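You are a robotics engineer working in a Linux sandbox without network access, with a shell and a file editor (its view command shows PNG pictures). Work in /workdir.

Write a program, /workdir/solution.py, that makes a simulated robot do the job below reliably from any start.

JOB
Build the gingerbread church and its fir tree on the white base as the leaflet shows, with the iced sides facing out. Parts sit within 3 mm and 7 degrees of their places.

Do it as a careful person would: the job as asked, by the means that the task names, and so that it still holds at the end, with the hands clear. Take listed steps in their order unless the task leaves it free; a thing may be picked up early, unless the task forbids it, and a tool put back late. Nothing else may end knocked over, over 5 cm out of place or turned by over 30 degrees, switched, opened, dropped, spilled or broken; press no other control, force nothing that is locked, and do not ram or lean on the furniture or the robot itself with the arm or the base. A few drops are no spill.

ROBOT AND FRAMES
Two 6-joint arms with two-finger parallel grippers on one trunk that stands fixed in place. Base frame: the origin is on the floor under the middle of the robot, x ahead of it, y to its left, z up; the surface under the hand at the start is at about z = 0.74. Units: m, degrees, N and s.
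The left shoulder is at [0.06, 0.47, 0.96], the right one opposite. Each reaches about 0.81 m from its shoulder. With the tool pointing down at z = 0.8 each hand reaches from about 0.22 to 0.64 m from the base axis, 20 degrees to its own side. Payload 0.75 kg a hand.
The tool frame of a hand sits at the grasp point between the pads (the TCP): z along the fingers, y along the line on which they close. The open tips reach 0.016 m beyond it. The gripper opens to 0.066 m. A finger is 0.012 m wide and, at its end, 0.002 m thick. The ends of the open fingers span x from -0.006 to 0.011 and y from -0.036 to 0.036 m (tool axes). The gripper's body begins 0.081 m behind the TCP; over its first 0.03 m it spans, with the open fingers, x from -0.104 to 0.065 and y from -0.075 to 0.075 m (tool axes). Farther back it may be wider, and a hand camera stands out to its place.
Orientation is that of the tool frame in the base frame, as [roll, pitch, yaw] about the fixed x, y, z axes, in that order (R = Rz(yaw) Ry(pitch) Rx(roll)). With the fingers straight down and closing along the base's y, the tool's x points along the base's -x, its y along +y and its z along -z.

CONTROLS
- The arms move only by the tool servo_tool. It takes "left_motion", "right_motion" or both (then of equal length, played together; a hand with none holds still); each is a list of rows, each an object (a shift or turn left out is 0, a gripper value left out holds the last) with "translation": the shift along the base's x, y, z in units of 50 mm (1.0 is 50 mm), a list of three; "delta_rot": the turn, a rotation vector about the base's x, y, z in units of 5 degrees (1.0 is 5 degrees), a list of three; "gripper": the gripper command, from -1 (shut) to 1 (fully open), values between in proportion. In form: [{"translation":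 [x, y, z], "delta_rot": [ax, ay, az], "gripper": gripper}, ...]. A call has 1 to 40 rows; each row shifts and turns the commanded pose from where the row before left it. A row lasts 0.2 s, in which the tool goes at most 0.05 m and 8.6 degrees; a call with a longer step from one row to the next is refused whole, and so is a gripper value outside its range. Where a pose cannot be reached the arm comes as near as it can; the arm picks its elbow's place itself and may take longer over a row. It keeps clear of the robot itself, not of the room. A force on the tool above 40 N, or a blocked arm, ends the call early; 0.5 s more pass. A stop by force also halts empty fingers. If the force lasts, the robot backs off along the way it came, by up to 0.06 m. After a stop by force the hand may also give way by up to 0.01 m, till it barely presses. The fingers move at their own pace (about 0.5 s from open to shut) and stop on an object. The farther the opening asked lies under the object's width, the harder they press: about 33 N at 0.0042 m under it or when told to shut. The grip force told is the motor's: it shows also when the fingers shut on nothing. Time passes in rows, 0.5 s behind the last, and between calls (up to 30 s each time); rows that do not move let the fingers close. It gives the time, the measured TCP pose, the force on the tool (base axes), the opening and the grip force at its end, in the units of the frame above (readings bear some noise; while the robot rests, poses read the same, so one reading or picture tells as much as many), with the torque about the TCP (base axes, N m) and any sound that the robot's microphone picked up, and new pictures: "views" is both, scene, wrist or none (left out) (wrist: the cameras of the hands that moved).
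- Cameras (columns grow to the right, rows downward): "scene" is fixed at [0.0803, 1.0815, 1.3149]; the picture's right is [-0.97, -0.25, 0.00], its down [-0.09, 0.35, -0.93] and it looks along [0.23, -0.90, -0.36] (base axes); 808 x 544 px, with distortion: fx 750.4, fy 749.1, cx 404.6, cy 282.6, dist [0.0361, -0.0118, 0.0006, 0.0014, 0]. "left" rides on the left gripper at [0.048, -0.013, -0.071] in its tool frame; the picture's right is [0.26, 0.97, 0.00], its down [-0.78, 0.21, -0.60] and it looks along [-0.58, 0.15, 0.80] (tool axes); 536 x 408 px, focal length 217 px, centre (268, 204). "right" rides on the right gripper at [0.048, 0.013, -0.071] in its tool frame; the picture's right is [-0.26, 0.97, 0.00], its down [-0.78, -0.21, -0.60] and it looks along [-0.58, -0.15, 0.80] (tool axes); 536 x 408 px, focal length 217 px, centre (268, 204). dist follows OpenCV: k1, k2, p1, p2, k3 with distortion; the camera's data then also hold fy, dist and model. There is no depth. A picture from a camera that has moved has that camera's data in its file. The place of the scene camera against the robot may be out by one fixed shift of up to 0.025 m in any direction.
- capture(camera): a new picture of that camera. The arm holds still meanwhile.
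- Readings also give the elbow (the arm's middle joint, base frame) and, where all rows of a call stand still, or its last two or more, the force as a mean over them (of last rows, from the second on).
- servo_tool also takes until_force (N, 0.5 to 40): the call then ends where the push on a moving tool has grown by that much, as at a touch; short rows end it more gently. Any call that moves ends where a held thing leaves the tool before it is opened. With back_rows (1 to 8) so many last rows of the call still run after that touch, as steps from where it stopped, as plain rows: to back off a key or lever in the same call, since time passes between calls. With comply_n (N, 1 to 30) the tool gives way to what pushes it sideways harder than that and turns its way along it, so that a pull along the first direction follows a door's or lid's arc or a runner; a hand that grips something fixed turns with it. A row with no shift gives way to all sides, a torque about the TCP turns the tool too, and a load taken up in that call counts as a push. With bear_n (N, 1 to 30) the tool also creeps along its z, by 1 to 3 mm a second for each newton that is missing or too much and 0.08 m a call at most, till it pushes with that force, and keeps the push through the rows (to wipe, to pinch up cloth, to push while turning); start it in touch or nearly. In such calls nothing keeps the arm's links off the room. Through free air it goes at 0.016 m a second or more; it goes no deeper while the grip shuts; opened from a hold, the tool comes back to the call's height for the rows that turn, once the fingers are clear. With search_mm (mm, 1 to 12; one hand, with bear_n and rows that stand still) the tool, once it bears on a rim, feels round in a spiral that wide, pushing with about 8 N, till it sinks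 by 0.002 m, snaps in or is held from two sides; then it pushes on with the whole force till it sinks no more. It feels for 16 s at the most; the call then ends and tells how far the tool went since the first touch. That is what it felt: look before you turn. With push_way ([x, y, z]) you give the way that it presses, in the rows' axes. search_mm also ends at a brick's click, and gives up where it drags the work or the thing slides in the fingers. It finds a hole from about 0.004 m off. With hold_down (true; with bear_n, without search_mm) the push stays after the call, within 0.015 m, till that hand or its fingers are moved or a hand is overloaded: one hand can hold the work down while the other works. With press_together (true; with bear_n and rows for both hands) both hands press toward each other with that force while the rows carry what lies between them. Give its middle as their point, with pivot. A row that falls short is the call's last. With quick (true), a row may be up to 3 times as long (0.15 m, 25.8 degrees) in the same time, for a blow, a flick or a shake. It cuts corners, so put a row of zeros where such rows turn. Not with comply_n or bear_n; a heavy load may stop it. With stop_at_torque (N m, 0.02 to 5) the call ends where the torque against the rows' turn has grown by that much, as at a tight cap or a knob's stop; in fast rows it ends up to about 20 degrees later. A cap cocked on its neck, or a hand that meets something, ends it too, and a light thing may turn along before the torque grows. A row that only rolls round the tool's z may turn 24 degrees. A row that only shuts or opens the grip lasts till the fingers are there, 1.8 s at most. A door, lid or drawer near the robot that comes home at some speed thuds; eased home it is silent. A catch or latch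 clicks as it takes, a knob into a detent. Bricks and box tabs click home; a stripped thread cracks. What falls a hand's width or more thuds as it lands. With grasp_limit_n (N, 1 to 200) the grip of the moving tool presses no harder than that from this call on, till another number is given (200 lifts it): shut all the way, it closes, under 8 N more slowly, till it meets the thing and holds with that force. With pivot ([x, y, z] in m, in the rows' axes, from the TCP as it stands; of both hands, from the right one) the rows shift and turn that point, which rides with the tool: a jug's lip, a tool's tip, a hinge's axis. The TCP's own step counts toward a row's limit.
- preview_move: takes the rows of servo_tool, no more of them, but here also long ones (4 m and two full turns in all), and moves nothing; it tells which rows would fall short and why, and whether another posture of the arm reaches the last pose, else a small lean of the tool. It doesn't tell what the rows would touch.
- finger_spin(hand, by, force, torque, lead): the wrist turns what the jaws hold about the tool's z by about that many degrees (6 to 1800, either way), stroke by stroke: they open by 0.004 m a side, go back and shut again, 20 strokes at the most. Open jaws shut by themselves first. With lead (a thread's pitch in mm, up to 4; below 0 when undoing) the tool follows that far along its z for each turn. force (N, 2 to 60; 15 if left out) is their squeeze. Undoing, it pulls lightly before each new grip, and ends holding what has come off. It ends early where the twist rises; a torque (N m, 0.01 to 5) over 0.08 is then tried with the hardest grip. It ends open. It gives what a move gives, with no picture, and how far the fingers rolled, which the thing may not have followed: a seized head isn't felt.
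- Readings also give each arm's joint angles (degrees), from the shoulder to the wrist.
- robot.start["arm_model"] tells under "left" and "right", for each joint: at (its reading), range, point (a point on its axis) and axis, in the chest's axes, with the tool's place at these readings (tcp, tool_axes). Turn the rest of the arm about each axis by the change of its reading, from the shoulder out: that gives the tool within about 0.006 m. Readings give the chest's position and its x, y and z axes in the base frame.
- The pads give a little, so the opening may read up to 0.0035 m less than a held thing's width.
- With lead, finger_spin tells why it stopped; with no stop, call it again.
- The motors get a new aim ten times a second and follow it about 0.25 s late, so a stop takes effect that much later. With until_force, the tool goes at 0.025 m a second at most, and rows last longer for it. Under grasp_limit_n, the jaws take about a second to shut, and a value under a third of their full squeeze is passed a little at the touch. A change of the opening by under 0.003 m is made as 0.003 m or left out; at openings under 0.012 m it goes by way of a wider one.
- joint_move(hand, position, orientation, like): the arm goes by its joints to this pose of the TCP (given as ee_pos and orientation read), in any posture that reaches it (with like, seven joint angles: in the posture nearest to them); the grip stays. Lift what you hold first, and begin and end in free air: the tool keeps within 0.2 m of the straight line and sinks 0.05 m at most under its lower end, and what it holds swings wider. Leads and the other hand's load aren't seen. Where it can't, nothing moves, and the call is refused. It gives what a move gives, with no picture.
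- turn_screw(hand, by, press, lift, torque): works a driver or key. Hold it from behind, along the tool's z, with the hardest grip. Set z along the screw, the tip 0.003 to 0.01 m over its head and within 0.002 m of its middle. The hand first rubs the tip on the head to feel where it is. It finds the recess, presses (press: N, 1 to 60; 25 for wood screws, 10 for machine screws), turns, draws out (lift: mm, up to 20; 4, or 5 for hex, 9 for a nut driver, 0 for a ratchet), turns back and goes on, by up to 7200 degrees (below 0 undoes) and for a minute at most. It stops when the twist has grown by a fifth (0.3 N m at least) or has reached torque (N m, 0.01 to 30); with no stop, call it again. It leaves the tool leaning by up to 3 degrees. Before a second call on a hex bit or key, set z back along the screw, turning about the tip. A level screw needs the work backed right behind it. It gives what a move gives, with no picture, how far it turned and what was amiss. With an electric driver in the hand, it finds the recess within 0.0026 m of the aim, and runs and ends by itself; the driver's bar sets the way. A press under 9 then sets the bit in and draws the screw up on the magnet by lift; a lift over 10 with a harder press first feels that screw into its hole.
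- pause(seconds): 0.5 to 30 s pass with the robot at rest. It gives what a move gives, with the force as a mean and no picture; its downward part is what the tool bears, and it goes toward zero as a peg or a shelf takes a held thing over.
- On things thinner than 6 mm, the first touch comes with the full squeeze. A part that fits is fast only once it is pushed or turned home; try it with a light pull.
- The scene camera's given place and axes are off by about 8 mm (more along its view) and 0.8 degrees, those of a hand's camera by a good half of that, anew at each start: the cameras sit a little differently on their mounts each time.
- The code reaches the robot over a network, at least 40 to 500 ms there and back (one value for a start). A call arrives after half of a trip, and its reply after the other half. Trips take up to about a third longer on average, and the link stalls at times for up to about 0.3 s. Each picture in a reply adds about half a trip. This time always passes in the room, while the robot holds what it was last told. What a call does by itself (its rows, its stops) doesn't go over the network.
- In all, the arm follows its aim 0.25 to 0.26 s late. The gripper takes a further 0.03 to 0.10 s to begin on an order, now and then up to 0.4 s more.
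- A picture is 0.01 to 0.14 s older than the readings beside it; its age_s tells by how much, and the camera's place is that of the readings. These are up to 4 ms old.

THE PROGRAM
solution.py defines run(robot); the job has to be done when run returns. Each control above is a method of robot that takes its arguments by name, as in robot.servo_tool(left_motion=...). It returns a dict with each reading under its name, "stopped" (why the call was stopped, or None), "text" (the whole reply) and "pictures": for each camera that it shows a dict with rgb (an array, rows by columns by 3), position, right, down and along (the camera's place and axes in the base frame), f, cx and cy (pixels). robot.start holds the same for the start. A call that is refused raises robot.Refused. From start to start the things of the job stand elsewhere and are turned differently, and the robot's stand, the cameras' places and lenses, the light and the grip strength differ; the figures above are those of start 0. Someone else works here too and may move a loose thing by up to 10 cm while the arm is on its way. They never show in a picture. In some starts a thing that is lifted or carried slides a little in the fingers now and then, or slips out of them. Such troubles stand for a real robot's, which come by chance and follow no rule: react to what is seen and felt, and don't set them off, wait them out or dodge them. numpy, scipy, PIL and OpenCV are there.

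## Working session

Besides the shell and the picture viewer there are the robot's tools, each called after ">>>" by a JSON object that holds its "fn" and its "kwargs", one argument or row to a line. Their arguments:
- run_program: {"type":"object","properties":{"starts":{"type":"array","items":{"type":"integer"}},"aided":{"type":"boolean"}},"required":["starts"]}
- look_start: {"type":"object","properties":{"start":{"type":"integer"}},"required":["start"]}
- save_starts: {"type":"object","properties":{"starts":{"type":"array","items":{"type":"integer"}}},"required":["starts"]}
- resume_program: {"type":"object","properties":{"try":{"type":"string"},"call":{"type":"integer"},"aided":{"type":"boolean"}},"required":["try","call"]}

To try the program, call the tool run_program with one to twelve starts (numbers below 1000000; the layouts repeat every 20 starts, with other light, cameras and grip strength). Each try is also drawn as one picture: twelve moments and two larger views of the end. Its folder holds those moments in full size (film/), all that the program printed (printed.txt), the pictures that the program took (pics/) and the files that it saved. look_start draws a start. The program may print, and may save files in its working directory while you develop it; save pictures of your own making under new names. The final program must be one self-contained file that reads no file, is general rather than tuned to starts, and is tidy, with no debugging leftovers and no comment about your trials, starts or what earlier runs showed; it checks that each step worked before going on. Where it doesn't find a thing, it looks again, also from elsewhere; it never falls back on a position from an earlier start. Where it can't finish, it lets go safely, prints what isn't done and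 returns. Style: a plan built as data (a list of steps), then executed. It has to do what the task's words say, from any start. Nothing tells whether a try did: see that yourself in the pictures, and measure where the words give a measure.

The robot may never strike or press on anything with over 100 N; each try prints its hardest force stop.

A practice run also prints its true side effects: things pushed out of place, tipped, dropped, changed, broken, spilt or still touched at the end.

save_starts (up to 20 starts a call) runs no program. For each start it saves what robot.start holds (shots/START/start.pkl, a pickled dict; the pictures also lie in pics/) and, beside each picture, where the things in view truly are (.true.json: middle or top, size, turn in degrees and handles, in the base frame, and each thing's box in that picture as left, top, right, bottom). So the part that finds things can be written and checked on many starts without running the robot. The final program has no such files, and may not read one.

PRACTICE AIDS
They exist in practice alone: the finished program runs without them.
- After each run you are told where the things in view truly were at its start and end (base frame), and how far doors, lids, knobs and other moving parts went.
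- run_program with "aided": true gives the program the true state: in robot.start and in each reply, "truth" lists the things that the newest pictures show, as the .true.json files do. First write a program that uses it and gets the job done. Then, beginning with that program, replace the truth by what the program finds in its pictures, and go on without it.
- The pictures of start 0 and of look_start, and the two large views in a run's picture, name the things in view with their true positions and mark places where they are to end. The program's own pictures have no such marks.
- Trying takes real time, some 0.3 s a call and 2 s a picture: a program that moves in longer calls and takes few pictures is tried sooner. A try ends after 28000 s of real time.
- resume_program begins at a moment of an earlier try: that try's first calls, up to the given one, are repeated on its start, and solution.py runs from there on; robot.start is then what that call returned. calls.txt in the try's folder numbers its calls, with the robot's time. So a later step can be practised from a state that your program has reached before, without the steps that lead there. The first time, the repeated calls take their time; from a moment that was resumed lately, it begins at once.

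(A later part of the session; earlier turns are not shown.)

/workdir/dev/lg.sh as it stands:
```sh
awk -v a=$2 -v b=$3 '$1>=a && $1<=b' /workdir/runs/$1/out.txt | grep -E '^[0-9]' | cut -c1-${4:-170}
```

>>> {"fn": "run_program", "kwargs": {
  "starts": [60,61,62,63,65,67,68,92,73,74,76,79],
  "aided": true
}}

```text
start 60: the program ran to its end; ended at 1077 s after 341 calls; force stops 0; side effects: none; picture: runs/036_start60/film.png
truly, at the start (base frame, m): gingerbread gable wall middle [0.53, -0.27, 0.802], turned -90.0 degrees; gingerbread gable wall middle [0.53, -0.415, 0.802], turned -90.0 degrees; gingerbread long wall middle [0.44, -0.285, 0.785], turned -90.0 degrees; gingerbread long wall middle [0.44, -0.425, 0.785], turned -90.0 degrees; gingerbread narrow tower wall middle [0.53, 0.34, 0.813], turned -90.0 degrees; gingerbread narrow tower wall middle [0.53, 0.255, 0.813], turned -90.0 degrees; gingerbread wide tower wall middle [0.53, 0.165, 0.813], turned -90.0 degrees; gingerbread wide tower wall middle [0.425, 0.325, 0.813], turned -90.0 degrees; gingerbread spire foot middle [0.425, 0.17, 0.779], turned -90.0 degrees; gingerbread spire top middle [0.425, 0.245, 0.804], turned -90.0 degrees; gingerbread fir tree foot middle [0.315, 0.21, 0.777], turned -90.0 degrees; gingerbread fir tree top middle [0.315, 0.31, 0.787], turned -90.0 degrees; gingerbread roof middle [0.3, -0.15, 0.762], turned -90.0 degrees; gingerbread roof middle [0.3, 0.04, 0.762], turned -90.0 degrees; peppermint stick middle [0.295, -0.38, 0.763], turned -90.0 degrees; gingerbread tower lid middle [0.38, -0.345, 0.757], turned 160.0 degrees
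truly, at the end (base frame, m): gingerbread gable wall middle [0.46, -0.169, 0.808], turned 0.0 degrees; gingerbread gable wall middle [0.46, -0.047, 0.808], turned -180.0 degrees; gingerbread long wall middle [0.419, -0.109, 0.791], turned -90.0 degrees; gingerbread narrow tower wall middle [0.46, 0.024, 0.82], turned 180.0 degrees; gingerbread wide tower wall middle [0.434, 0.0, 0.819], turned -90.0 degrees; gingerbread wide tower wall middle [0.486, -0.001, 0.819], turned 90.0 degrees; gingerbread spire foot middle [0.46, 0.0, 0.912], turned 180.0 degrees; gingerbread spire top middle [0.46, -0.001, 0.946], turned -90.0 degrees; gingerbread fir tree foot middle [0.416, 0.061, 0.783], turned 180.0 degrees; gingerbread fir tree top middle [0.416, 0.061, 0.805], turned 90.0 degrees; gingerbread roof middle [0.495, -0.109, 0.85], turned 90.0 degrees; gingerbread roof middle [0.425, -0.108, 0.85], turned 90.0 degrees; peppermint stick middle [0.46, -0.108, 0.867], turned 90.0 degrees; gingerbread tower lid middle [0.461, 0.0, 0.884], turned 90.0 degrees
Mishap: the peppermint stick slipped out of the fingers.
Mishap: the fir tree top slipped out of the fingers.

start 61: the program ran to its end; ended at 1174 s after 391 calls; force stops 0; side effects: none; picture: runs/036_start61/film.png
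truly, at the start (base frame, m): gingerbread gable wall middle [0.48, -0.17, 0.802], turned -90.0 degrees; gingerbread gable wall middle [0.48, -0.315, 0.802], turned -90.0 degrees; gingerbread long wall middle [0.39, -0.185, 0.785], turned -90.0 degrees; gingerbread long wall middle [0.39, -0.325, 0.785], turned -90.0 degrees; gingerbread narrow tower wall middle [0.48, 0.44, 0.813], turned -90.0 degrees; gingerbread narrow tower wall middle [0.48, 0.355, 0.813], turned -90.0 degrees; gingerbread wide tower wall middle [0.48, 0.265, 0.813], turned -90.0 degrees; gingerbread wide tower wall middle [0.375, 0.425, 0.813], turned -90.0 degrees; gingerbread spire foot middle [0.375, 0.27, 0.779], turned -90.0 degrees; gingerbread spire top middle [0.375, 0.345, 0.804], turned -90.0 degrees; gingerbread fir tree foot middle [0.265, 0.31, 0.777], turned -90.0 degrees; gingerbread fir tree top middle [0.265, 0.41, 0.787], turned -90.0 degrees; gingerbread roof middle [0.25, -0.05, 0.762], turned -90.0 degrees; gingerbread roof middle [0.25, 0.14, 0.762], turned -90.0 degrees; peppermint stick middle [0.245, -0.28, 0.763], turned -90.0 degrees; gingerbread tower lid middle [0.331, -0.229, 0.757], turned 100.0 degrees
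truly, at the end (base frame, m): gingerbread gable wall middle [0.41, -0.069, 0.808], turned 0.0 degrees; gingerbread gable wall middle [0.41, 0.053, 0.808], turned -180.0 degrees; gingerbread long wall middle [0.369, -0.008, 0.791], turned -90.0 degrees; gingerbread narrow tower wall middle [0.41, 0.123, 0.819], turned -180.0 degrees; gingerbread narrow tower wall middle [0.411, 0.077, 0.819], turned 0.0 degrees; gingerbread wide tower wall middle [0.384, 0.099, 0.819], turned -90.0 degrees; gingerbread wide tower wall middle [0.436, 0.1, 0.819], turned 90.0 degrees; gingerbread spire foot middle [0.41, 0.099, 0.912], turned 180.0 degrees; gingerbread spire top middle [0.41, 0.099, 0.945], turned 90.0 degrees; gingerbread fir tree foot middle [0.365, 0.162, 0.783], turned -180.0 degrees; gingerbread fir tree top middle [0.364, 0.162, 0.805], turned -90.0 degrees; gingerbread roof middle [0.375, -0.008, 0.85], turned -90.0 degrees; gingerbread roof middle [0.445, -0.008, 0.85], turned 90.0 degrees; peppermint stick middle [0.41, -0.009, 0.867], turned 90.0 degrees; gingerbread tower lid middle [0.411, 0.099, 0.883], turned -90.0 degrees
Mishap: the fir tree top slipped out of the fingers.
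Mishap: the fir tree top slipped out of the fingers.
Mishap: the fir tree top slipped out of the fingers.
Mishap: the fir tree top slipped out of the fingers.
Mishap: the fir tree top slipped out of the fingers.

start 62: the program ran to its end; ended at 1053 s after 372 calls; force stops 0; side effects: none; picture: runs/036_start62/film.png
truly, at the start (base frame, m): gingerbread gable wall middle [0.53, -0.17, 0.802], turned -90.0 degrees; gingerbread gable wall middle [0.53, -0.315, 0.802], turned -90.0 degrees; gingerbread long wall middle [0.44, -0.185, 0.785], turned -90.0 degrees; gingerbread long wall middle [0.44, -0.325, 0.785], turned -90.0 degrees; gingerbread narrow tower wall middle [0.53, 0.44, 0.813], turned -90.0 degrees; gingerbread narrow tower wall middle [0.53, 0.355, 0.813], turned -90.0 degrees; gingerbread wide tower wall middle [0.53, 0.265, 0.813], turned -90.0 degrees; gingerbread wide tower wall middle [0.425, 0.425, 0.813], turned -90.0 degrees; gingerbread spire foot middle [0.425, 0.27, 0.779], turned -90.0 degrees; gingerbread spire top middle [0.425, 0.345, 0.804], turned -90.0 degrees; gingerbread fir tree foot middle [0.315, 0.31, 0.777], turned -90.0 degrees; gingerbread fir tree top middle [0.315, 0.41, 0.787], turned -90.0 degrees; gingerbread roof middle [0.3, -0.05, 0.762], turned -90.0 degrees; gingerbread roof middle [0.3, 0.14, 0.762], turned -90.0 degrees; peppermint stick middle [0.295, -0.28, 0.763], turned -90.0 degrees; gingerbread tower lid middle [0.345, -0.34, 0.757], turned 174.0 degrees
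truly, at the end (base frame, m): gingerbread gable wall middle [0.46, -0.069, 0.808], turned 0.0 degrees; gingerbread gable wall middle [0.46, 0.053, 0.808], turned 180.0 degrees; gingerbread long wall middle [0.419, -0.009, 0.791], turned -90.0 degrees; gingerbread narrow tower wall middle [0.46, 0.123, 0.819], turned -180.0 degrees; gingerbread wide tower wall middle [0.434, 0.1, 0.82], turned -90.0 degrees; gingerbread wide tower wall middle [0.486, 0.1, 0.819], turned 90.0 degrees; gingerbread spire foot middle [0.46, 0.1, 0.912], turned 180.0 degrees; gingerbread spire top middle [0.46, 0.1, 0.945], turned 90.0 degrees; gingerbread fir tree foot middle [0.416, 0.162, 0.783], turned 180.0 degrees; gingerbread fir tree top middle [0.416, 0.161, 0.805], turned 91.0 degrees; gingerbread roof middle [0.495, -0.008, 0.85], turned 90.0 degrees; gingerbread roof middle [0.425, -0.008, 0.85], turned 90.0 degrees; peppermint stick middle [0.46, -0.01, 0.867], turned 90.0 degrees; gingerbread tower lid middle [0.46, 0.1, 0.884], turned 90.0 degrees

start 63: the program ran to its end; ended at 1144 s after 378 calls; force stops 0; side effects: none; picture: runs/036_start63/film.png
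truly, at the start (base frame, m): gingerbread gable wall middle [0.53, -0.32, 0.802], turned -90.0 degrees; gingerbread gable wall middle [0.53, -0.465, 0.802], turned -90.0 degrees; gingerbread long wall middle [0.44, -0.335, 0.785], turned -90.0 degrees; gingerbread long wall middle [0.44, -0.475, 0.785], turned -90.0 degrees; gingerbread narrow tower wall middle [0.53, 0.29, 0.813], turned -90.0 degrees; gingerbread narrow tower wall middle [0.53, 0.205, 0.813], turned -90.0 degrees; gingerbread wide tower wall middle [0.53, 0.115, 0.813], turned -90.0 degrees; gingerbread wide tower wall middle [0.425, 0.275, 0.813], turned -90.0 degrees; gingerbread spire foot middle [0.425, 0.12, 0.779], turned -90.0 degrees; gingerbread spire top middle [0.425, 0.195, 0.804], turned -90.0 degrees; gingerbread fir tree foot middle [0.315, 0.16, 0.777], turned -90.0 degrees; gingerbread fir tree top middle [0.315, 0.26, 0.787], turned -90.0 degrees; gingerbread roof middle [0.3, -0.2, 0.762], turned -90.0 degrees; gingerbread roof middle [0.3, -0.01, 0.762], turned -90.0 degrees; peppermint stick middle [0.295, -0.43, 0.763], turned -90.0 degrees; gingerbread tower lid middle [0.37, -0.452, 0.757], turned -167.0 degrees
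truly, at the end (base frame, m): gingerbread gable wall middle [0.461, -0.219, 0.808], turned 0.0 degrees; gingerbread gable wall middle [0.461, -0.097, 0.808], turned -180.0 degrees; gingerbread long wall middle [0.419, -0.158, 0.791], turned -90.0 degrees; gingerbread narrow tower wall middle [0.461, -0.074, 0.82], turned 0.0 degrees; gingerbread narrow tower wall middle [0.461, -0.027, 0.819], turned -180.0 degrees; gingerbread wide tower wall middle [0.434, -0.05, 0.819], turned -89.0 degrees; gingerbread wide tower wall middle [0.486, -0.05, 0.819], turned 90.0 degrees; gingerbread spire foot middle [0.46, -0.05, 0.912], turned 0.0 degrees; gingerbread spire top middle [0.46, -0.05, 0.946], turned -90.0 degrees; gingerbread fir tree foot middle [0.415, 0.012, 0.783], turned 180.0 degrees; gingerbread fir tree top middle [0.415, 0.012, 0.805], turned 90.0 degrees; gingerbread roof middle [0.496, -0.158, 0.85], turned 90.0 degrees; gingerbread roof middle [0.426, -0.159, 0.85], turned 90.0 degrees; peppermint stick middle [0.461, -0.158, 0.867], turned 90.0 degrees; gingerbread tower lid middle [0.46, -0.05, 0.884], turned 90.0 degrees

start 65: the program ran to its end; ended at 969 s after 348 calls; force stops 0; side effects: none; picture: runs/036_start65/film.png
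truly, at the start (base frame, m): gingerbread gable wall middle [0.58, -0.22, 0.802], turned -90.0 degrees; gingerbread gable wall middle [0.58, -0.365, 0.802], turned -90.0 degrees; gingerbread long wall middle [0.49, -0.235, 0.785], turned -90.0 degrees; gingerbread long wall middle [0.49, -0.375, 0.785], turned -90.0 degrees; gingerbread narrow tower wall middle [0.58, 0.39, 0.813], turned -90.0 degrees; gingerbread narrow tower wall middle [0.58, 0.305, 0.813], turned -90.0 degrees; gingerbread wide tower wall middle [0.58, 0.215, 0.813], turned -90.0 degrees; gingerbread wide tower wall middle [0.475, 0.375, 0.813], turned -90.0 degrees; gingerbread spire foot middle [0.475, 0.22, 0.779], turned -90.0 degrees; gingerbread spire top middle [0.475, 0.295, 0.804], turned -90.0 degrees; gingerbread fir tree foot middle [0.365, 0.26, 0.777], turned -90.0 degrees; gingerbread fir tree top middle [0.365, 0.36, 0.787], turned -90.0 degrees; gingerbread roof middle [0.35, -0.1, 0.762], turned -90.0 degrees; gingerbread roof middle [0.35, 0.09, 0.762], turned -90.0 degrees; peppermint stick middle [0.345, -0.33, 0.763], turned -90.0 degrees; gingerbread tower lid middle [0.408, -0.316, 0.757], turned -141.0 degrees
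truly, at the end (base frame, m): gingerbread gable wall middle [0.511, -0.119, 0.808], turned 0.0 degrees; gingerbread gable wall middle [0.511, 0.003, 0.808], turned -180.0 degrees; gingerbread long wall middle [0.469, -0.058, 0.791], turned -90.0 degrees; gingerbread narrow tower wall middle [0.511, 0.073, 0.819], turned -180.0 degrees; gingerbread wide tower wall middle [0.484, 0.05, 0.819], turned -90.0 degrees; gingerbread wide tower wall middle [0.537, 0.05, 0.819], turned 90.0 degrees; gingerbread spire foot middle [0.511, 0.049, 0.912], turned 180.0 degrees; gingerbread spire top middle [0.511, 0.05, 0.945], turned -90.0 degrees; gingerbread fir tree foot middle [0.465, 0.112, 0.783], turned -180.0 degrees; gingerbread fir tree top middle [0.466, 0.111, 0.805], turned 91.0 degrees; gingerbread roof middle [0.476, -0.057, 0.85], turned -90.0 degrees; gingerbread roof middle [0.546, -0.057, 0.85], turned -90.0 degrees; peppermint stick middle [0.511, -0.057, 0.867], turned 90.0 degrees; gingerbread tower lid middle [0.511, 0.049, 0.883], turned -90.0 degrees

start 67: the program ran to its end; ended at 1110 s after 359 calls; force stops 0; side effects: none; picture: runs/036_start67/film.png
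truly, at the start (base frame, m): gingerbread gable wall middle [0.53, -0.17, 0.802], turned -90.0 degrees; gingerbread gable wall middle [0.53, -0.315, 0.802], turned -90.0 degrees; gingerbread long wall middle [0.44, -0.185, 0.785], turned -90.0 degrees; gingerbread long wall middle [0.44, -0.325, 0.785], turned -90.0 degrees; gingerbread narrow tower wall middle [0.53, 0.44, 0.813], turned -90.0 degrees; gingerbread narrow tower wall middle [0.53, 0.355, 0.813], turned -90.0 degrees; gingerbread wide tower wall middle [0.53, 0.265, 0.813], turned -90.0 degrees; gingerbread wide tower wall middle [0.425, 0.425, 0.813], turned -90.0 degrees; gingerbread spire foot middle [0.425, 0.27, 0.779], turned -90.0 degrees; gingerbread spire top middle [0.425, 0.345, 0.804], turned -90.0 degrees; gingerbread fir tree foot middle [0.315, 0.31, 0.777], turned -90.0 degrees; gingerbread fir tree top middle [0.315, 0.41, 0.787], turned -90.0 degrees; gingerbread roof middle [0.3, -0.05, 0.762], turned -90.0 degrees; gingerbread roof middle [0.3, 0.14, 0.762], turned -90.0 degrees; peppermint stick middle [0.295, -0.28, 0.763], turned -90.0 degrees; gingerbread tower lid middle [0.375, -0.183, 0.757], turned -112.0 degrees
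truly, at the end (base frame, m): gingerbread gable wall middle [0.46, -0.069, 0.808], turned 0.0 degrees; gingerbread gable wall middle [0.461, 0.053, 0.808], turned 180.0 degrees; gingerbread long wall middle [0.419, -0.009, 0.791], turned -90.0 degrees; gingerbread narrow tower wall middle [0.46, 0.123, 0.819], turned -180.0 degrees; gingerbread wide tower wall middle [0.435, 0.099, 0.819], turned -90.0 degrees; gingerbread wide tower wall middle [0.486, 0.1, 0.819], turned 90.0 degrees; gingerbread spire foot middle [0.461, 0.099, 0.912], turned 180.0 degrees; gingerbread spire top middle [0.46, 0.1, 0.945], turned 89.0 degrees; gingerbread fir tree foot middle [0.415, 0.162, 0.783], turned -180.0 degrees; gingerbread fir tree top middle [0.415, 0.162, 0.805], turned 91.0 degrees; gingerbread roof middle [0.495, -0.008, 0.85], turned -90.0 degrees; gingerbread roof middle [0.425, -0.008, 0.85], turned 90.0 degrees; peppermint stick middle [0.46, -0.008, 0.867], turned 90.0 degrees; gingerbread tower lid middle [0.461, 0.099, 0.883], turned -90.0 degrees
Mishap: the tower lid has moved.

start 68: the program ran to its end; ended at 916 s after 354 calls; force stops 0; side effects: none; picture: runs/036_start68/film.png
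truly, at the start (base frame, m): gingerbread gable wall middle [0.53, -0.27, 0.802], turned -90.0 degrees; gingerbread gable wall middle [0.53, -0.415, 0.802], turned -90.0 degrees; gingerbread long wall middle [0.44, -0.285, 0.785], turned -90.0 degrees; gingerbread long wall middle [0.44, -0.425, 0.785], turned -90.0 degrees; gingerbread narrow tower wall middle [0.53, 0.34, 0.813], turned -90.0 degrees; gingerbread narrow tower wall middle [0.53, 0.255, 0.813], turned -90.0 degrees; gingerbread wide tower wall middle [0.53, 0.165, 0.813], turned -90.0 degrees; gingerbread wide tower wall middle [0.425, 0.325, 0.813], turned -90.0 degrees; gingerbread spire foot middle [0.425, 0.17, 0.779], turned -90.0 degrees; gingerbread spire top middle [0.425, 0.245, 0.804], turned -90.0 degrees; gingerbread fir tree foot middle [0.315, 0.21, 0.777], turned -90.0 degrees; gingerbread fir tree top middle [0.315, 0.31, 0.787], turned -90.0 degrees; gingerbread roof middle [0.3, -0.15, 0.762], turned -90.0 degrees; gingerbread roof middle [0.3, 0.04, 0.762], turned -90.0 degrees; peppermint stick middle [0.295, -0.38, 0.763], turned -90.0 degrees; gingerbread tower lid middle [0.353, -0.355, 0.757], turned -154.0 degrees
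truly, at the end (base frame, m): gingerbread gable wall middle [0.46, -0.169, 0.808], turned 0.0 degrees; gingerbread gable wall middle [0.46, -0.047, 0.808], turned -180.0 degrees; gingerbread long wall middle [0.419, -0.108, 0.791], turned -90.0 degrees; gingerbread narrow tower wall middle [0.461, -0.023, 0.819], turned 0.0 degrees; gingerbread narrow tower wall middle [0.46, 0.023, 0.819], turned -180.0 degrees; gingerbread wide tower wall middle [0.434, 0.0, 0.819], turned -90.0 degrees; gingerbread wide tower wall middle [0.486, 0.0, 0.819], turned 90.0 degrees; gingerbread spire foot middle [0.46, -0.001, 0.912], turned -180.0 degrees; gingerbread spire top middle [0.46, -0.001, 0.945], turned -90.0 degrees; gingerbread fir tree foot middle [0.415, 0.062, 0.783], turned -180.0 degrees; gingerbread fir tree top middle [0.415, 0.061, 0.805], turned 92.0 degrees; gingerbread roof middle [0.495, -0.107, 0.85], turned -90.0 degrees; gingerbread roof middle [0.425, -0.108, 0.85], turned 90.0 degrees; peppermint stick middle [0.46, -0.108, 0.867], turned 90.0 degrees; gingerbread tower lid middle [0.46, -0.001, 0.883], turned 90.0 degrees

start 92: the program ran to its end; ended at 1146 s after 381 calls; force stops 0; side effects: none; picture: runs/036_start92/film.png
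truly, at the start (base frame, m): gingerbread gable wall middle [0.53, -0.12, 0.802], turned -90.0 degrees; gingerbread gable wall middle [0.53, -0.265, 0.802], turned -90.0 degrees; gingerbread long wall middle [0.44, -0.135, 0.785], turned -90.0 degrees; gingerbread long wall middle [0.44, -0.275, 0.785], turned -90.0 degrees; gingerbread narrow tower wall middle [0.53, 0.49, 0.813], turned -90.0 degrees; gingerbread narrow tower wall middle [0.53, 0.405, 0.813], turned -90.0 degrees; gingerbread wide tower wall middle [0.53, 0.315, 0.813], turned -90.0 degrees; gingerbread wide tower wall middle [0.425, 0.475, 0.813], turned -90.0 degrees; gingerbread spire foot middle [0.425, 0.32, 0.779], turned -90.0 degrees; gingerbread spire top middle [0.425, 0.395, 0.804], turned -90.0 degrees; gingerbread fir tree foot middle [0.315, 0.36, 0.777], turned -90.0 degrees; gingerbread fir tree top middle [0.315, 0.46, 0.787], turned -90.0 degrees; gingerbread roof middle [0.3, 0.0, 0.762], turned -90.0 degrees; gingerbread roof middle [0.3, 0.19, 0.762], turned -90.0 degrees; peppermint stick middle [0.295, -0.23, 0.763], turned -90.0 degrees; gingerbread tower lid middle [0.363, -0.338, 0.757], turned 70.0 degrees
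truly, at the end (base frame, m): gingerbread gable wall middle [0.46, -0.019, 0.808], turned 0.0 degrees; gingerbread gable wall middle [0.46, 0.103, 0.808], turned -180.0 degrees; gingerbread long wall middle [0.419, 0.042, 0.791], turned -90.0 degrees; gingerbread narrow tower wall middle [0.461, 0.127, 0.819], turned 0.0 degrees; gingerbread narrow tower wall middle [0.46, 0.173, 0.819], turned -180.0 degrees; gingerbread wide tower wall middle [0.434, 0.15, 0.819], turned -90.0 degrees; gingerbread wide tower wall middle [0.486, 0.15, 0.819], turned 90.0 degrees; gingerbread spire foot middle [0.46, 0.15, 0.912], turned 180.0 degrees; gingerbread spire top middle [0.46, 0.15, 0.945], turned 89.0 degrees; gingerbread fir tree foot middle [0.416, 0.212, 0.783], turned 180.0 degrees; gingerbread fir tree top middle [0.416, 0.212, 0.805], turned 90.0 degrees; gingerbread roof middle [0.425, 0.042, 0.85], turned -90.0 degrees; gingerbread roof middle [0.495, 0.042, 0.85], turned 90.0 degrees; peppermint stick middle [0.46, 0.042, 0.867], turned 90.0 degrees; gingerbread tower lid middle [0.46, 0.15, 0.883], turned 90.0 degrees

start 73: the program ran to its end; ended at 1098 s after 395 calls; force stops 0; side effects: none; picture: runs/036_start73/film.png
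truly, at the start (base frame, m): gingerbread gable wall middle [0.58, -0.32, 0.802], turned -90.0 degrees; gingerbread gable wall middle [0.58, -0.465, 0.802], turned -90.0 degrees; gingerbread long wall middle [0.49, -0.335, 0.785], turned -90.0 degrees; gingerbread long wall middle [0.49, -0.475, 0.785], turned -90.0 degrees; gingerbread narrow tower wall middle [0.58, 0.29, 0.813], turned -90.0 degrees; gingerbread narrow tower wall middle [0.58, 0.205, 0.813], turned -90.0 degrees; gingerbread wide tower wall middle [0.58, 0.115, 0.813], turned -90.0 degrees; gingerbread wide tower wall middle [0.475, 0.275, 0.813], turned -90.0 degrees; gingerbread spire foot middle [0.475, 0.12, 0.779], turned -90.0 degrees; gingerbread spire top middle [0.475, 0.195, 0.804], turned -90.0 degrees; gingerbread fir tree foot middle [0.365, 0.16, 0.777], turned -90.0 degrees; gingerbread fir tree top middle [0.365, 0.26, 0.787], turned -90.0 degrees; gingerbread roof middle [0.35, -0.2, 0.762], turned -90.0 degrees; gingerbread roof middle [0.35, -0.01, 0.762], turned -90.0 degrees; peppermint stick middle [0.345, -0.43, 0.763], turned -90.0 degrees; gingerbread tower lid middle [0.408, -0.449, 0.757], turned 142.0 degrees
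truly, at the end (base frame, m): gingerbread gable wall middle [0.511, -0.219, 0.808], turned 0.0 degrees; gingerbread gable wall middle [0.511, -0.097, 0.808], turned -180.0 degrees; gingerbread long wall middle [0.469, -0.158, 0.791], turned -90.0 degrees; gingerbread narrow tower wall middle [0.511, -0.073, 0.819], turned 0.0 degrees; gingerbread narrow tower wall middle [0.511, -0.027, 0.819], turned -180.0 degrees; gingerbread wide tower wall middle [0.484, -0.05, 0.819], turned -90.0 degrees; gingerbread wide tower wall middle [0.536, -0.05, 0.819], turned 90.0 degrees; gingerbread spire foot middle [0.511, -0.05, 0.912], turned 0.0 degrees; gingerbread spire top middle [0.511, -0.049, 0.945], turned -90.0 degrees; gingerbread fir tree foot middle [0.466, 0.012, 0.783], turned 0.0 degrees; gingerbread fir tree top middle [0.466, 0.011, 0.805], turned -90.0 degrees; gingerbread roof middle [0.476, -0.157, 0.85], turned -90.0 degrees; gingerbread roof middle [0.546, -0.157, 0.85], turned -90.0 degrees; peppermint stick middle [0.511, -0.158, 0.867], turned 90.0 degrees; gingerbread tower lid middle [0.51, -0.05, 0.883], turned -90.0 degrees
Mishap: the peppermint stick slipped out of the fingers.
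Mishap: the fir tree top slipped out of the fingers.

start 74: the program ran to its end; ended at 953 s after 329 calls; force stops 0; side effects: none; picture: runs/036_start74/film.png
truly, at the start (base frame, m): gingerbread gable wall middle [0.48, -0.27, 0.802], turned -90.0 degrees; gingerbread gable wall middle [0.48, -0.415, 0.802], turned -90.0 degrees; gingerbread long wall middle [0.39, -0.285, 0.785], turned -90.0 degrees; gingerbread long wall middle [0.39, -0.425, 0.785], turned -90.0 degrees; gingerbread narrow tower wall middle [0.48, 0.34, 0.813], turned -90.0 degrees; gingerbread narrow tower wall middle [0.48, 0.255, 0.813], turned -90.0 degrees; gingerbread wide tower wall middle [0.48, 0.165, 0.813], turned -90.0 degrees; gingerbread wide tower wall middle [0.375, 0.325, 0.813], turned -90.0 degrees; gingerbread spire foot middle [0.375, 0.17, 0.779], turned -90.0 degrees; gingerbread spire top middle [0.375, 0.245, 0.804], turned -90.0 degrees; gingerbread fir tree foot middle [0.265, 0.21, 0.777], turned -90.0 degrees; gingerbread fir tree top middle [0.265, 0.31, 0.787], turned -90.0 degrees; gingerbread roof middle [0.25, -0.15, 0.762], turned -90.0 degrees; gingerbread roof middle [0.25, 0.04, 0.762], turned -90.0 degrees; peppermint stick middle [0.245, -0.38, 0.763], turned -90.0 degrees; gingerbread tower lid middle [0.319, -0.34, 0.757], turned 158.0 degrees
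truly, at the end (base frame, m): gingerbread gable wall middle [0.41, -0.169, 0.808], turned 0.0 degrees; gingerbread gable wall middle [0.411, -0.047, 0.808], turned 180.0 degrees; gingerbread long wall middle [0.369, -0.108, 0.791], turned -90.0 degrees; gingerbread narrow tower wall middle [0.411, -0.024, 0.82], turned 0.0 degrees; gingerbread narrow tower wall middle [0.411, 0.023, 0.819], turned 180.0 degrees; gingerbread wide tower wall middle [0.384, 0.0, 0.819], turned -90.0 degrees; gingerbread wide tower wall middle [0.436, 0.0, 0.819], turned 90.0 degrees; gingerbread spire foot middle [0.41, -0.001, 0.912], turned 179.0 degrees; gingerbread spire top middle [0.41, -0.001, 0.946], turned 90.0 degrees; gingerbread fir tree foot middle [0.366, 0.062, 0.783], turned 180.0 degrees; gingerbread fir tree top middle [0.365, 0.061, 0.805], turned 90.0 degrees; gingerbread roof middle [0.446, -0.108, 0.85], turned 90.0 degrees; gingerbread roof middle [0.376, -0.108, 0.85], turned 90.0 degrees; peppermint stick middle [0.411, -0.108, 0.867], turned 90.0 degrees; gingerbread tower lid middle [0.411, -0.001, 0.884], turned -91.0 degrees

start 76: the program ran to its end; ended at 918 s after 323 calls; force stops 0; side effects: none; picture: runs/036_start76/film.png
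truly, at the start (base frame, m): gingerbread gable wall middle [0.48, -0.22, 0.802], turned -90.0 degrees; gingerbread gable wall middle [0.48, -0.365, 0.802], turned -90.0 degrees; gingerbread long wall middle [0.39, -0.235, 0.785], turned -90.0 degrees; gingerbread long wall middle [0.39, -0.375, 0.785], turned -90.0 degrees; gingerbread narrow tower wall middle [0.48, 0.39, 0.813], turned -90.0 degrees; gingerbread narrow tower wall middle [0.48, 0.305, 0.813], turned -90.0 degrees; gingerbread wide tower wall middle [0.48, 0.215, 0.813], turned -90.0 degrees; gingerbread wide tower wall middle [0.375, 0.375, 0.813], turned -90.0 degrees; gingerbread spire foot middle [0.375, 0.22, 0.779], turned -90.0 degrees; gingerbread spire top middle [0.375, 0.295, 0.804], turned -90.0 degrees; gingerbread fir tree foot middle [0.265, 0.26, 0.777], turned -90.0 degrees; gingerbread fir tree top middle [0.265, 0.36, 0.787], turned -90.0 degrees; gingerbread roof middle [0.25, -0.1, 0.762], turned -90.0 degrees; gingerbread roof middle [0.25, 0.09, 0.762], turned -90.0 degrees; peppermint stick middle [0.245, -0.33, 0.763], turned -90.0 degrees; gingerbread tower lid middle [0.325, -0.259, 0.757], turned 37.0 degrees
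truly, at the end (base frame, m): gingerbread gable wall middle [0.411, -0.119, 0.808], turned 0.0 degrees; gingerbread gable wall middle [0.411, 0.003, 0.808], turned 180.0 degrees; gingerbread long wall middle [0.369, -0.058, 0.791], turned -90.0 degrees; gingerbread narrow tower wall middle [0.41, 0.073, 0.819], turned -180.0 degrees; gingerbread wide tower wall middle [0.384, 0.05, 0.819], turned -90.0 degrees; gingerbread wide tower wall middle [0.437, 0.05, 0.82], turned 90.0 degrees; gingerbread spire foot middle [0.411, 0.05, 0.912], turned -180.0 degrees; gingerbread spire top middle [0.411, 0.05, 0.946], turned 90.0 degrees; gingerbread fir tree foot middle [0.366, 0.112, 0.783], turned -180.0 degrees; gingerbread fir tree top middle [0.366, 0.112, 0.805], turned 90.0 degrees; gingerbread roof middle [0.446, -0.059, 0.85], turned 90.0 degrees; gingerbread roof middle [0.376, -0.058, 0.85], turned 90.0 degrees; peppermint stick middle [0.411, -0.057, 0.867], turned 90.0 degrees; gingerbread tower lid middle [0.411, 0.05, 0.884], turned -90.0 degrees

start 79: the program ran to its end; ended at 1167 s after 397 calls; force stops 0; side effects: none; picture: runs/036_start79/film.png
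truly, at the start (base frame, m): gingerbread gable wall middle [0.58, -0.22, 0.802], turned -90.0 degrees; gingerbread gable wall middle [0.58, -0.365, 0.802], turned -90.0 degrees; gingerbread long wall middle [0.49, -0.235, 0.785], turned -90.0 degrees; gingerbread long wall middle [0.49, -0.375, 0.785], turned -90.0 degrees; gingerbread narrow tower wall middle [0.58, 0.39, 0.813], turned -90.0 degrees; gingerbread narrow tower wall middle [0.58, 0.305, 0.813], turned -90.0 degrees; gingerbread wide tower wall middle [0.58, 0.215, 0.813], turned -90.0 degrees; gingerbread wide tower wall middle [0.475, 0.375, 0.813], turned -90.0 degrees; gingerbread spire foot middle [0.475, 0.22, 0.779], turned -90.0 degrees; gingerbread spire top middle [0.475, 0.295, 0.804], turned -90.0 degrees; gingerbread fir tree foot middle [0.365, 0.26, 0.777], turned -90.0 degrees; gingerbread fir tree top middle [0.365, 0.36, 0.787], turned -90.0 degrees; gingerbread roof middle [0.35, -0.1, 0.762], turned -90.0 degrees; gingerbread roof middle [0.35, 0.09, 0.762], turned -90.0 degrees; peppermint stick middle [0.345, -0.33, 0.763], turned -90.0 degrees; gingerbread tower lid middle [0.422, -0.292, 0.757], turned -29.0 degrees
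truly, at the end (base frame, m): gingerbread gable wall middle [0.51, -0.119, 0.808], turned 0.0 degrees; gingerbread gable wall middle [0.511, 0.003, 0.808], turned 180.0 degrees; gingerbread long wall middle [0.469, -0.058, 0.791], turned -90.0 degrees; gingerbread narrow tower wall middle [0.51, 0.027, 0.819], turned -1.0 degrees; gingerbread narrow tower wall middle [0.51, 0.073, 0.819], turned 180.0 degrees; gingerbread wide tower wall middle [0.484, 0.05, 0.819], turned -90.0 degrees; gingerbread wide tower wall middle [0.536, 0.05, 0.819], turned 90.0 degrees; gingerbread spire foot middle [0.51, 0.05, 0.912], turned 180.0 degrees; gingerbread spire top middle [0.51, 0.05, 0.945], turned -90.0 degrees; gingerbread fir tree foot middle [0.465, 0.112, 0.783], turned -180.0 degrees; gingerbread fir tree top middle [0.465, 0.111, 0.805], turned 91.0 degrees; gingerbread roof middle [0.475, -0.056, 0.85], turned 90.0 degrees; gingerbread roof middle [0.545, -0.056, 0.85], turned -90.0 degrees; peppermint stick middle [0.51, -0.057, 0.867], turned 90.0 degrees; gingerbread tower lid middle [0.51, 0.05, 0.883], turned 90.0 degrees
Mishap: the roof has moved.
```

```bash
cd /workdir; N=$(ls runs | tail -1 | cut -c1-3); for d in runs/${N}_*; do echo $d; grep -E "TROUBLE|STOP|Error|transfer.*->|EVENT" $d/out.txt | cut -c1-110; done
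```

```text
runs/036_start60
200 STOP False stopped in row 3 (right hand): the held thing left the tool; the commanded pose is now the meas
201 TROUBLE the peppermint stick slipped out of the fingers
207 STOP False stopped in row 3 (right hand): the held thing left the tool; the commanded pose is now the meas
286 STOP False stopped in row 3 (left hand): the held thing left the tool; the commanded pose is now the measu
287 TROUBLE the fir tree top slipped out of the fingers
runs/036_start61
154 transfer 5.3 roof left [ 0.  0. 18.] t10 -> left [ 0.  0. 18.] t40 at [264. 176. 750.]
221 transfer 6.0 tower lid right [ 0.  0. 12.] t0 -> left [ 0.  0. 12.] t0 at [248.  -7. 749.]
296 STOP True stopped in row 6 (left hand): the held thing left the tool; the commanded pose is now the measur
296 TROUBLE the fir tree top slipped out of the fingers
305 STOP False stopped in row 3 (left hand): the held thing left the tool; the commanded pose is now the measu
306 TROUBLE the fir tree top slipped out of the fingers
316 STOP False stopped in row 3 (left hand): the held thing left the tool; the commanded pose is now the measu
317 TROUBLE the fir tree top slipped out of the fingers
326 STOP False stopped in row 3 (left hand): the held thing left the tool; the commanded pose is now the measu
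327 TROUBLE the fir tree top slipped out of the fingers
336 STOP False stopped in row 2 (left hand): the held thing left the tool; the commanded pose is now the measu
337 TROUBLE the fir tree top slipped out of the fingers
362 EVENT strayed peppermint stick [ 0.6 -1.8  0.8]
runs/036_start62
178 transfer 5.1 roof right [ 0.  0. 18.] t0 -> right [ 0.  0. 18.] t50 at [ 279. -101.  750.]
242 transfer 8.1 tower lid right [ 0.  0. 12.] t20 -> left [ 0.  0. 12.] t10 at [290.  -8. 750.]
365 EVENT strayed peppermint stick [-0.1 -3.   0.5]
runs/036_start63
120 transfer 3.9 narrow tower wall left [-8.  0. 88.] t50 -> right [  0.   0. 108.] t20 at [219.   1. 903.]
145 transfer 5.5 wide tower wall left [14.  0. 88.] t40 -> right [  7.   0. 118.] t30 at [201. -20. 895.]
232 STOP False stopped in row 3 (right hand): the held thing left the tool; the commanded pose is now the meas
234 STOP False stopped in row 2 (right hand): the held thing left the tool; the commanded pose is now the meas
288 transfer 5.4 spire foot left [10.  0. 44.] t10 -> right [ 0.  0. 23.] t60 at [223.  -3. 963.]
327 STOP False stopped in row 3 (left hand): the held thing left the tool; the commanded pose is now the measu
331 STOP False stopped in row 2 (left hand): the held thing left the tool; the commanded pose is now the measu
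runs/036_start65
220 STOP False stopped in row 3 (right hand): the held thing left the tool; the commanded pose is now the meas
231 transfer 6.9 tower lid right [ 0.  0. 12.] t0 -> left [ 0.  0. 12.] t30 at [347. -52. 750.]
300 STOP False stopped in row 3 (left hand): the held thing left the tool; the commanded pose is now the measu
302 STOP False stopped in row 2 (left hand): the held thing left the tool; the commanded pose is now the measu
runs/036_start67
231 transfer 6.1 tower lid right [ 0.  0. 12.] t0 -> left [ 0.  0. 12.] t10 at [290.  -6. 750.]
232 TROUBLE the tower lid has moved
232 transfer 6.1 tower lid right [ 0.  0. 12.] t0 -> left [ 0.  0. 12.] t10 at [288.  -7. 750.]
runs/036_start68
runs/036_start73
85 transfer 7.8 narrow tower wall left [ 10.   0. 116.] t0 -> right [-10.   0. 116.] t80 at [282.  -2. 921.]
114 transfer 4.8 narrow tower wall left [-8.  0. 88.] t50 -> right [  0.   0. 108.] t30 at [213.  -6. 903.]
148 transfer 7.9 wide tower wall left [14.  0. 88.] t40 -> right [  7.   0. 118.] t40 at [195. -28. 898.]
229 STOP False stopped in row 2 (right hand): the held thing left the tool; the commanded pose is now the meas
231 STOP False stopped in row 3 (right hand): the held thing left the tool; the commanded pose is now the meas
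232 TROUBLE the peppermint stick slipped out of the fingers
296 transfer 6.3 spire foot left [10.  0. 44.] t10 -> right [ 0.  0. 23.] t60 at [223.  -3. 964.]
333 STOP True stopped in row 6 (left hand): the held thing left the tool; the commanded pose is now the measur
333 TROUBLE the fir tree top slipped out of the fingers
343 STOP False stopped in row 3 (left hand): the held thing left the tool; the commanded pose is now the measu
runs/036_start74
211 STOP False stopped in row 2 (right hand): the held thing left the tool; the commanded pose is now the meas
runs/036_start76
runs/036_start79
205 TROUBLE the roof has moved
237 EVENT strayed peppermint stick [0.3 3.  0. ]
254 EVENT strayed peppermint stick [0.3 3.5 0. ]
268 transfer 6.8 tower lid right [ 0.  0. 12.] t0 -> left [ 0.  0. 12.] t30 at [341. -52. 749.]
325 EVENT strayed roof [ 0.8  1.8 -0. ]
348 EVENT strayed roof [-0.6  1.8  0.7]
runs/036_start92
13 transfer 4.8 gable wall right [20.  0. 68.] t60 -> left [-20.   0.  68.] t0 at [281.  22. 947.]
41 transfer 4.7 gable wall right [20.  0. 68.] t50 -> left [ 0.  0. 78.] t30 at [297. -40. 929.]
72 transfer 6.9 long wall right [44.  0. 55.] t70 -> left [10.  0. 55.] t10 at [201.  49. 936.]
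206 transfer 5.0 roof left [ 0.  0. 18.] t10 -> left [ 0.  0. 18.] t40 at [302. 235. 749.]
267 transfer 6.3 tower lid right [ 0.  0. 12.] t10 -> left [ 0.  0. 12.] t0 at [302.   8. 749.]
```

```bash
cd /workdir && ls; ls runs | tail -14; wc -l src/*; diff -r src /tmp/src_035 && echo same
```

```text
dev
pics
runs
shots
solution.py
src
start0
034_start39
035_start21
036_start60
036_start61
036_start62
036_start63
036_start65
036_start67
036_start68
036_start73
036_start74
036_start76
036_start79
036_start92
      0 src/__pycache__
     98 src/a_geom.py
    124 src/c_render.py
    133 src/d_match.py
    194 src/e_shapes.py
    121 src/f_kin.py
    377 src/g_world.py
    148 src/h_arm.py
    404 src/i_plan.py
    291 src/j_find.py
    408 src/k_skills.py
     77 src/l_main.py
   2375 total
samewc: src/__pycache__: Is a directory
```

```bash
cd /workdir && bash dev/lg.sh 036_start61 285 345
```

```text
285 peck 0 [ 0. -0.] [0.83 -0.69 -0.23 | -0.02 -0.39 0.24] -2.50 [ 1.1 -1.2  5.3] 22.00
286 #138 r t845/1879 spire foot 239 0.61 1162 0.93 | 0.84 0.61 0.62
286 seen [0.27 -0.55 -0.26 | -0.16 -0.30 0.31]
287 #139 l t847/1897 spire foot 219 0.42 2020 0.98 | 0.81 0.42 0.47 0.02
287 line [0.40 -0.78 0.61 | 0.12 -0.26 -0.15] [ 1.6 -0.7 -5.3]
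288 line [0.93 -0.68 2.03 | -0.17 -0.15 0.08] [ 6.4 -8.2 -0.9]
289 line [0.23 0.08 0.83 | -0.07 -0.15 0.20] [ 2.7 -2.3  1.3]
291 #140 l t854/1916 spire foot 319 0.44 2140 1.00 | 0.84 0.44 0.42 0.24
292 #141 r t858/1924 spire foot 641 0.60 3785 0.96 | 0.84 0.60 0.65
292 PLACED spire foot [0.47 0.13 -0.29 | 0.04 -1.47 -0.06] [ 0.4  0.  -0.6]
292 STEP 14 fir tree top
292 transfer 1.4 fir tree top left [ 0.  0. 55.] t10
293 #142 l t864/1937 fir tree top 200 0.95 1366 0.99 | 0.92
294 #143 l t866/1945 fir tree top 277 0.64 2338 0.99 | 0.93 0.64 0.73 0.64
294 grasp [-0.43 -0.15 0.02 | 0.06 0.42 -0.17]
295 shut 1.35 6.90 20.50
296 STOP True stopped in row 6 (left hand): the held thing left the tool; the commanded pose is now the measured one time: 871.5
296 TROUBLE the fir tree top slipped out of the fingers
298 #144 l t874/1965 fir tree top 276 0.00 2315 0.09 | 0.78
299 #145 l t877/1971 spire top 555 0.87 2022 0.98 | 0.88
300 #146 l t879/1975 spire top 298 0.81 1211 0.97 | 0.82
301 #147 l t881/1980 spire top 333 0.86 1118 0.95 | 0.87
302 #148 l t884/1985 spire top 144 0.81 723 1.00 | 0.83
302 seen fir tree top [262.  412.8 748.5] [-0.  0.  1.] 253 0.82 0
302 transfer 1.7 fir tree top left [ 0.  0. 55.] t20
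303 #149 l t896/2008 fir tree top 273 0.88 1999 0.99 | 0.91 0.67 0.88 TAKEN [-0.25 1.54 -0.15 | 0.12 0.02 -1.40]
304 #150 l t899/2013 fir tree top 399 0.52 3551 0.99 | 0.88 0.52 0.58 0.58
304 grasp [-0.61 0.11 1.11 | 0.36 0.04 0.35]
305 STOP False stopped in row 3 (left hand): the held thing left the tool; the commanded pose is now the measured one time: 901.9
305 shut 1.35 6.90 21.70
306 TROUBLE the fir tree top slipped out of the fingers
308 #151 l t908/2032 fir tree top 442 0.00 3559 0.59 | 0.60
309 #152 l t911/2036 spire top 479 0.89 1718 0.98 | 0.90
310 #153 l t913/2040 spire top 164 0.84 734 0.97 | 0.92
311 #154 l t916/2044 spire top 0 0.00 0 0.00 | 0.80
312 #155 l t918/2047 spire top 0 0.00 0 0.00 | 0.78
312 seen fir tree top [262.5 409.5 749.1] [-0. -0.  1.] 72 0.48 0
312 seen fir tree top [262.1 411.9 749. ] [0. 0. 1.] 261 0.68 0
312 transfer 1.7 fir tree top left [ 0.  0. 55.] t20
313 #156 l t931/2073 fir tree top 261 0.76 1473 1.00 | 0.89 0.54 0.50 0.58 0.76 TAKEN [2.18 0.87 7.20 | 0.42 -10.63 -2.45]
314 #157 l t936/2080 fir tree top 323 0.63 2111 0.98 | 0.92 0.63 0.63 0.61
314 grasp [-0.52 -0.52 3.05 | -0.70 -0.31 -0.43]
316 STOP False stopped in row 3 (left hand): the held thing left the tool; the commanded pose is now the measured one time: 940.0
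316 shut 1.35 6.90 20.90
317 TROUBLE the fir tree top slipped out of the fingers
319 #158 l t947/2099 fir tree top 282 0.00 2156 0.06 | 0.75
320 #159 l t949/2103 spire top 681 0.87 2908 0.98 | 0.89
321 #160 l t952/2107 spire top 330 0.88 1310 0.99 | 0.86
322 #161 l t954/2111 spire top 319 0.86 1149 0.97 | 0.86
323 #162 l t956/2115 spire top 85 0.92 350 1.00 | 0.82
323 seen fir tree top [262.1 410.8 748.1] [-0. -0.  1.] 256 0.81 0
323 transfer 2.8 fir tree top left [ 0.  0. 55.] t30
324 #163 l t967/2138 fir tree top 315 0.85 2302 1.00 | 0.83 0.70 0.78 0.85 TAKEN [-0.02 -0.40 -0.07 | 0.04 0.05 -1.52]
325 #164 l t971/2144 fir tree top 427 0.72 3956 0.98 | 0.74 0.72 0.72 0.74
325 grasp [0.23 0.25 0.37 | -0.17 0.22 0.12]
326 STOP False stopped in row 3 (left hand): the held thing left the tool; the commanded pose is now the measured one time: 975.0
326 shut 1.35 6.70 21.30
327 TROUBLE the fir tree top slipped out of the fingers
329 #165 l t982/2165 fir tree top 561 0.00 4259 0.07 | 0.73
330 #166 l t986/2170 spire top 0 0.00 0 0.00 | 0.83
331 #167 l t989/2173 spire top 487 0.91 1656 0.96 | 0.90
332 #168 l t992/2177 spire top 246 0.86 973 0.96 | 0.94
333 #169 l t994/2180 spire top 571 0.85 2415 0.97 | 0.88
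333 seen fir tree top [261.9 411.3 748.8] [ 0. -0.  1.] 216 0.80 0
333 transfer 3.3 fir tree top left [ 0.  0. 55.] t30
334 #170 l t1004/2199 fir tree top 193 0.92 1227 1.00 | 0.91
335 #171 l t1006/2203 fir tree top 270 0.55 2043 0.98 | 0.92 0.55 0.52 0.52
335 grasp [-0.48 -0.54 0.72 | 0.43 0.00 0.15]
336 STOP False stopped in row 2 (left hand): the held thing left the tool; the commanded pose is now the measured one time: 1008.9
336 shut 1.35 6.70 21.00
337 TROUBLE the fir tree top slipped out of the fingers
339 #172 l t1015/2220 fir tree top 245 0.00 2084 0.07 | 0.76
340 #173 l t1018/2224 spire top 686 0.88 2995 0.98 | 0.90
341 #174 l t1020/2227 spire top 344 0.87 1386 0.99 | 0.86
342 #175 l t1022/2231 spire top 309 0.87 1139 0.96 | 0.88
343 #176 l t1025/2234 spire top 46 0.80 188 0.99 | 0.82
343 seen fir tree top [262.  411.4 749. ] [0. 0. 1.] 273 0.84 0
343 transfer 4.2 fir tree top left [ 0.  0. 55.] t40
344 #177 l t1035/2257 fir tree top 345 0.79 2520 1.00 | 0.80 0.63 0.79 TAKEN [0.36 -0.32 -0.01 | -0.00 -0.01 -0.33] 0.81
345 #178 l t1039/2265 fir tree top 472 0.72 4377 0.97 | 0.76 0.72 0.71 0.72
345 grasp [-0.89 0.43 0.72 | -0.01 0.30 0.03]
```

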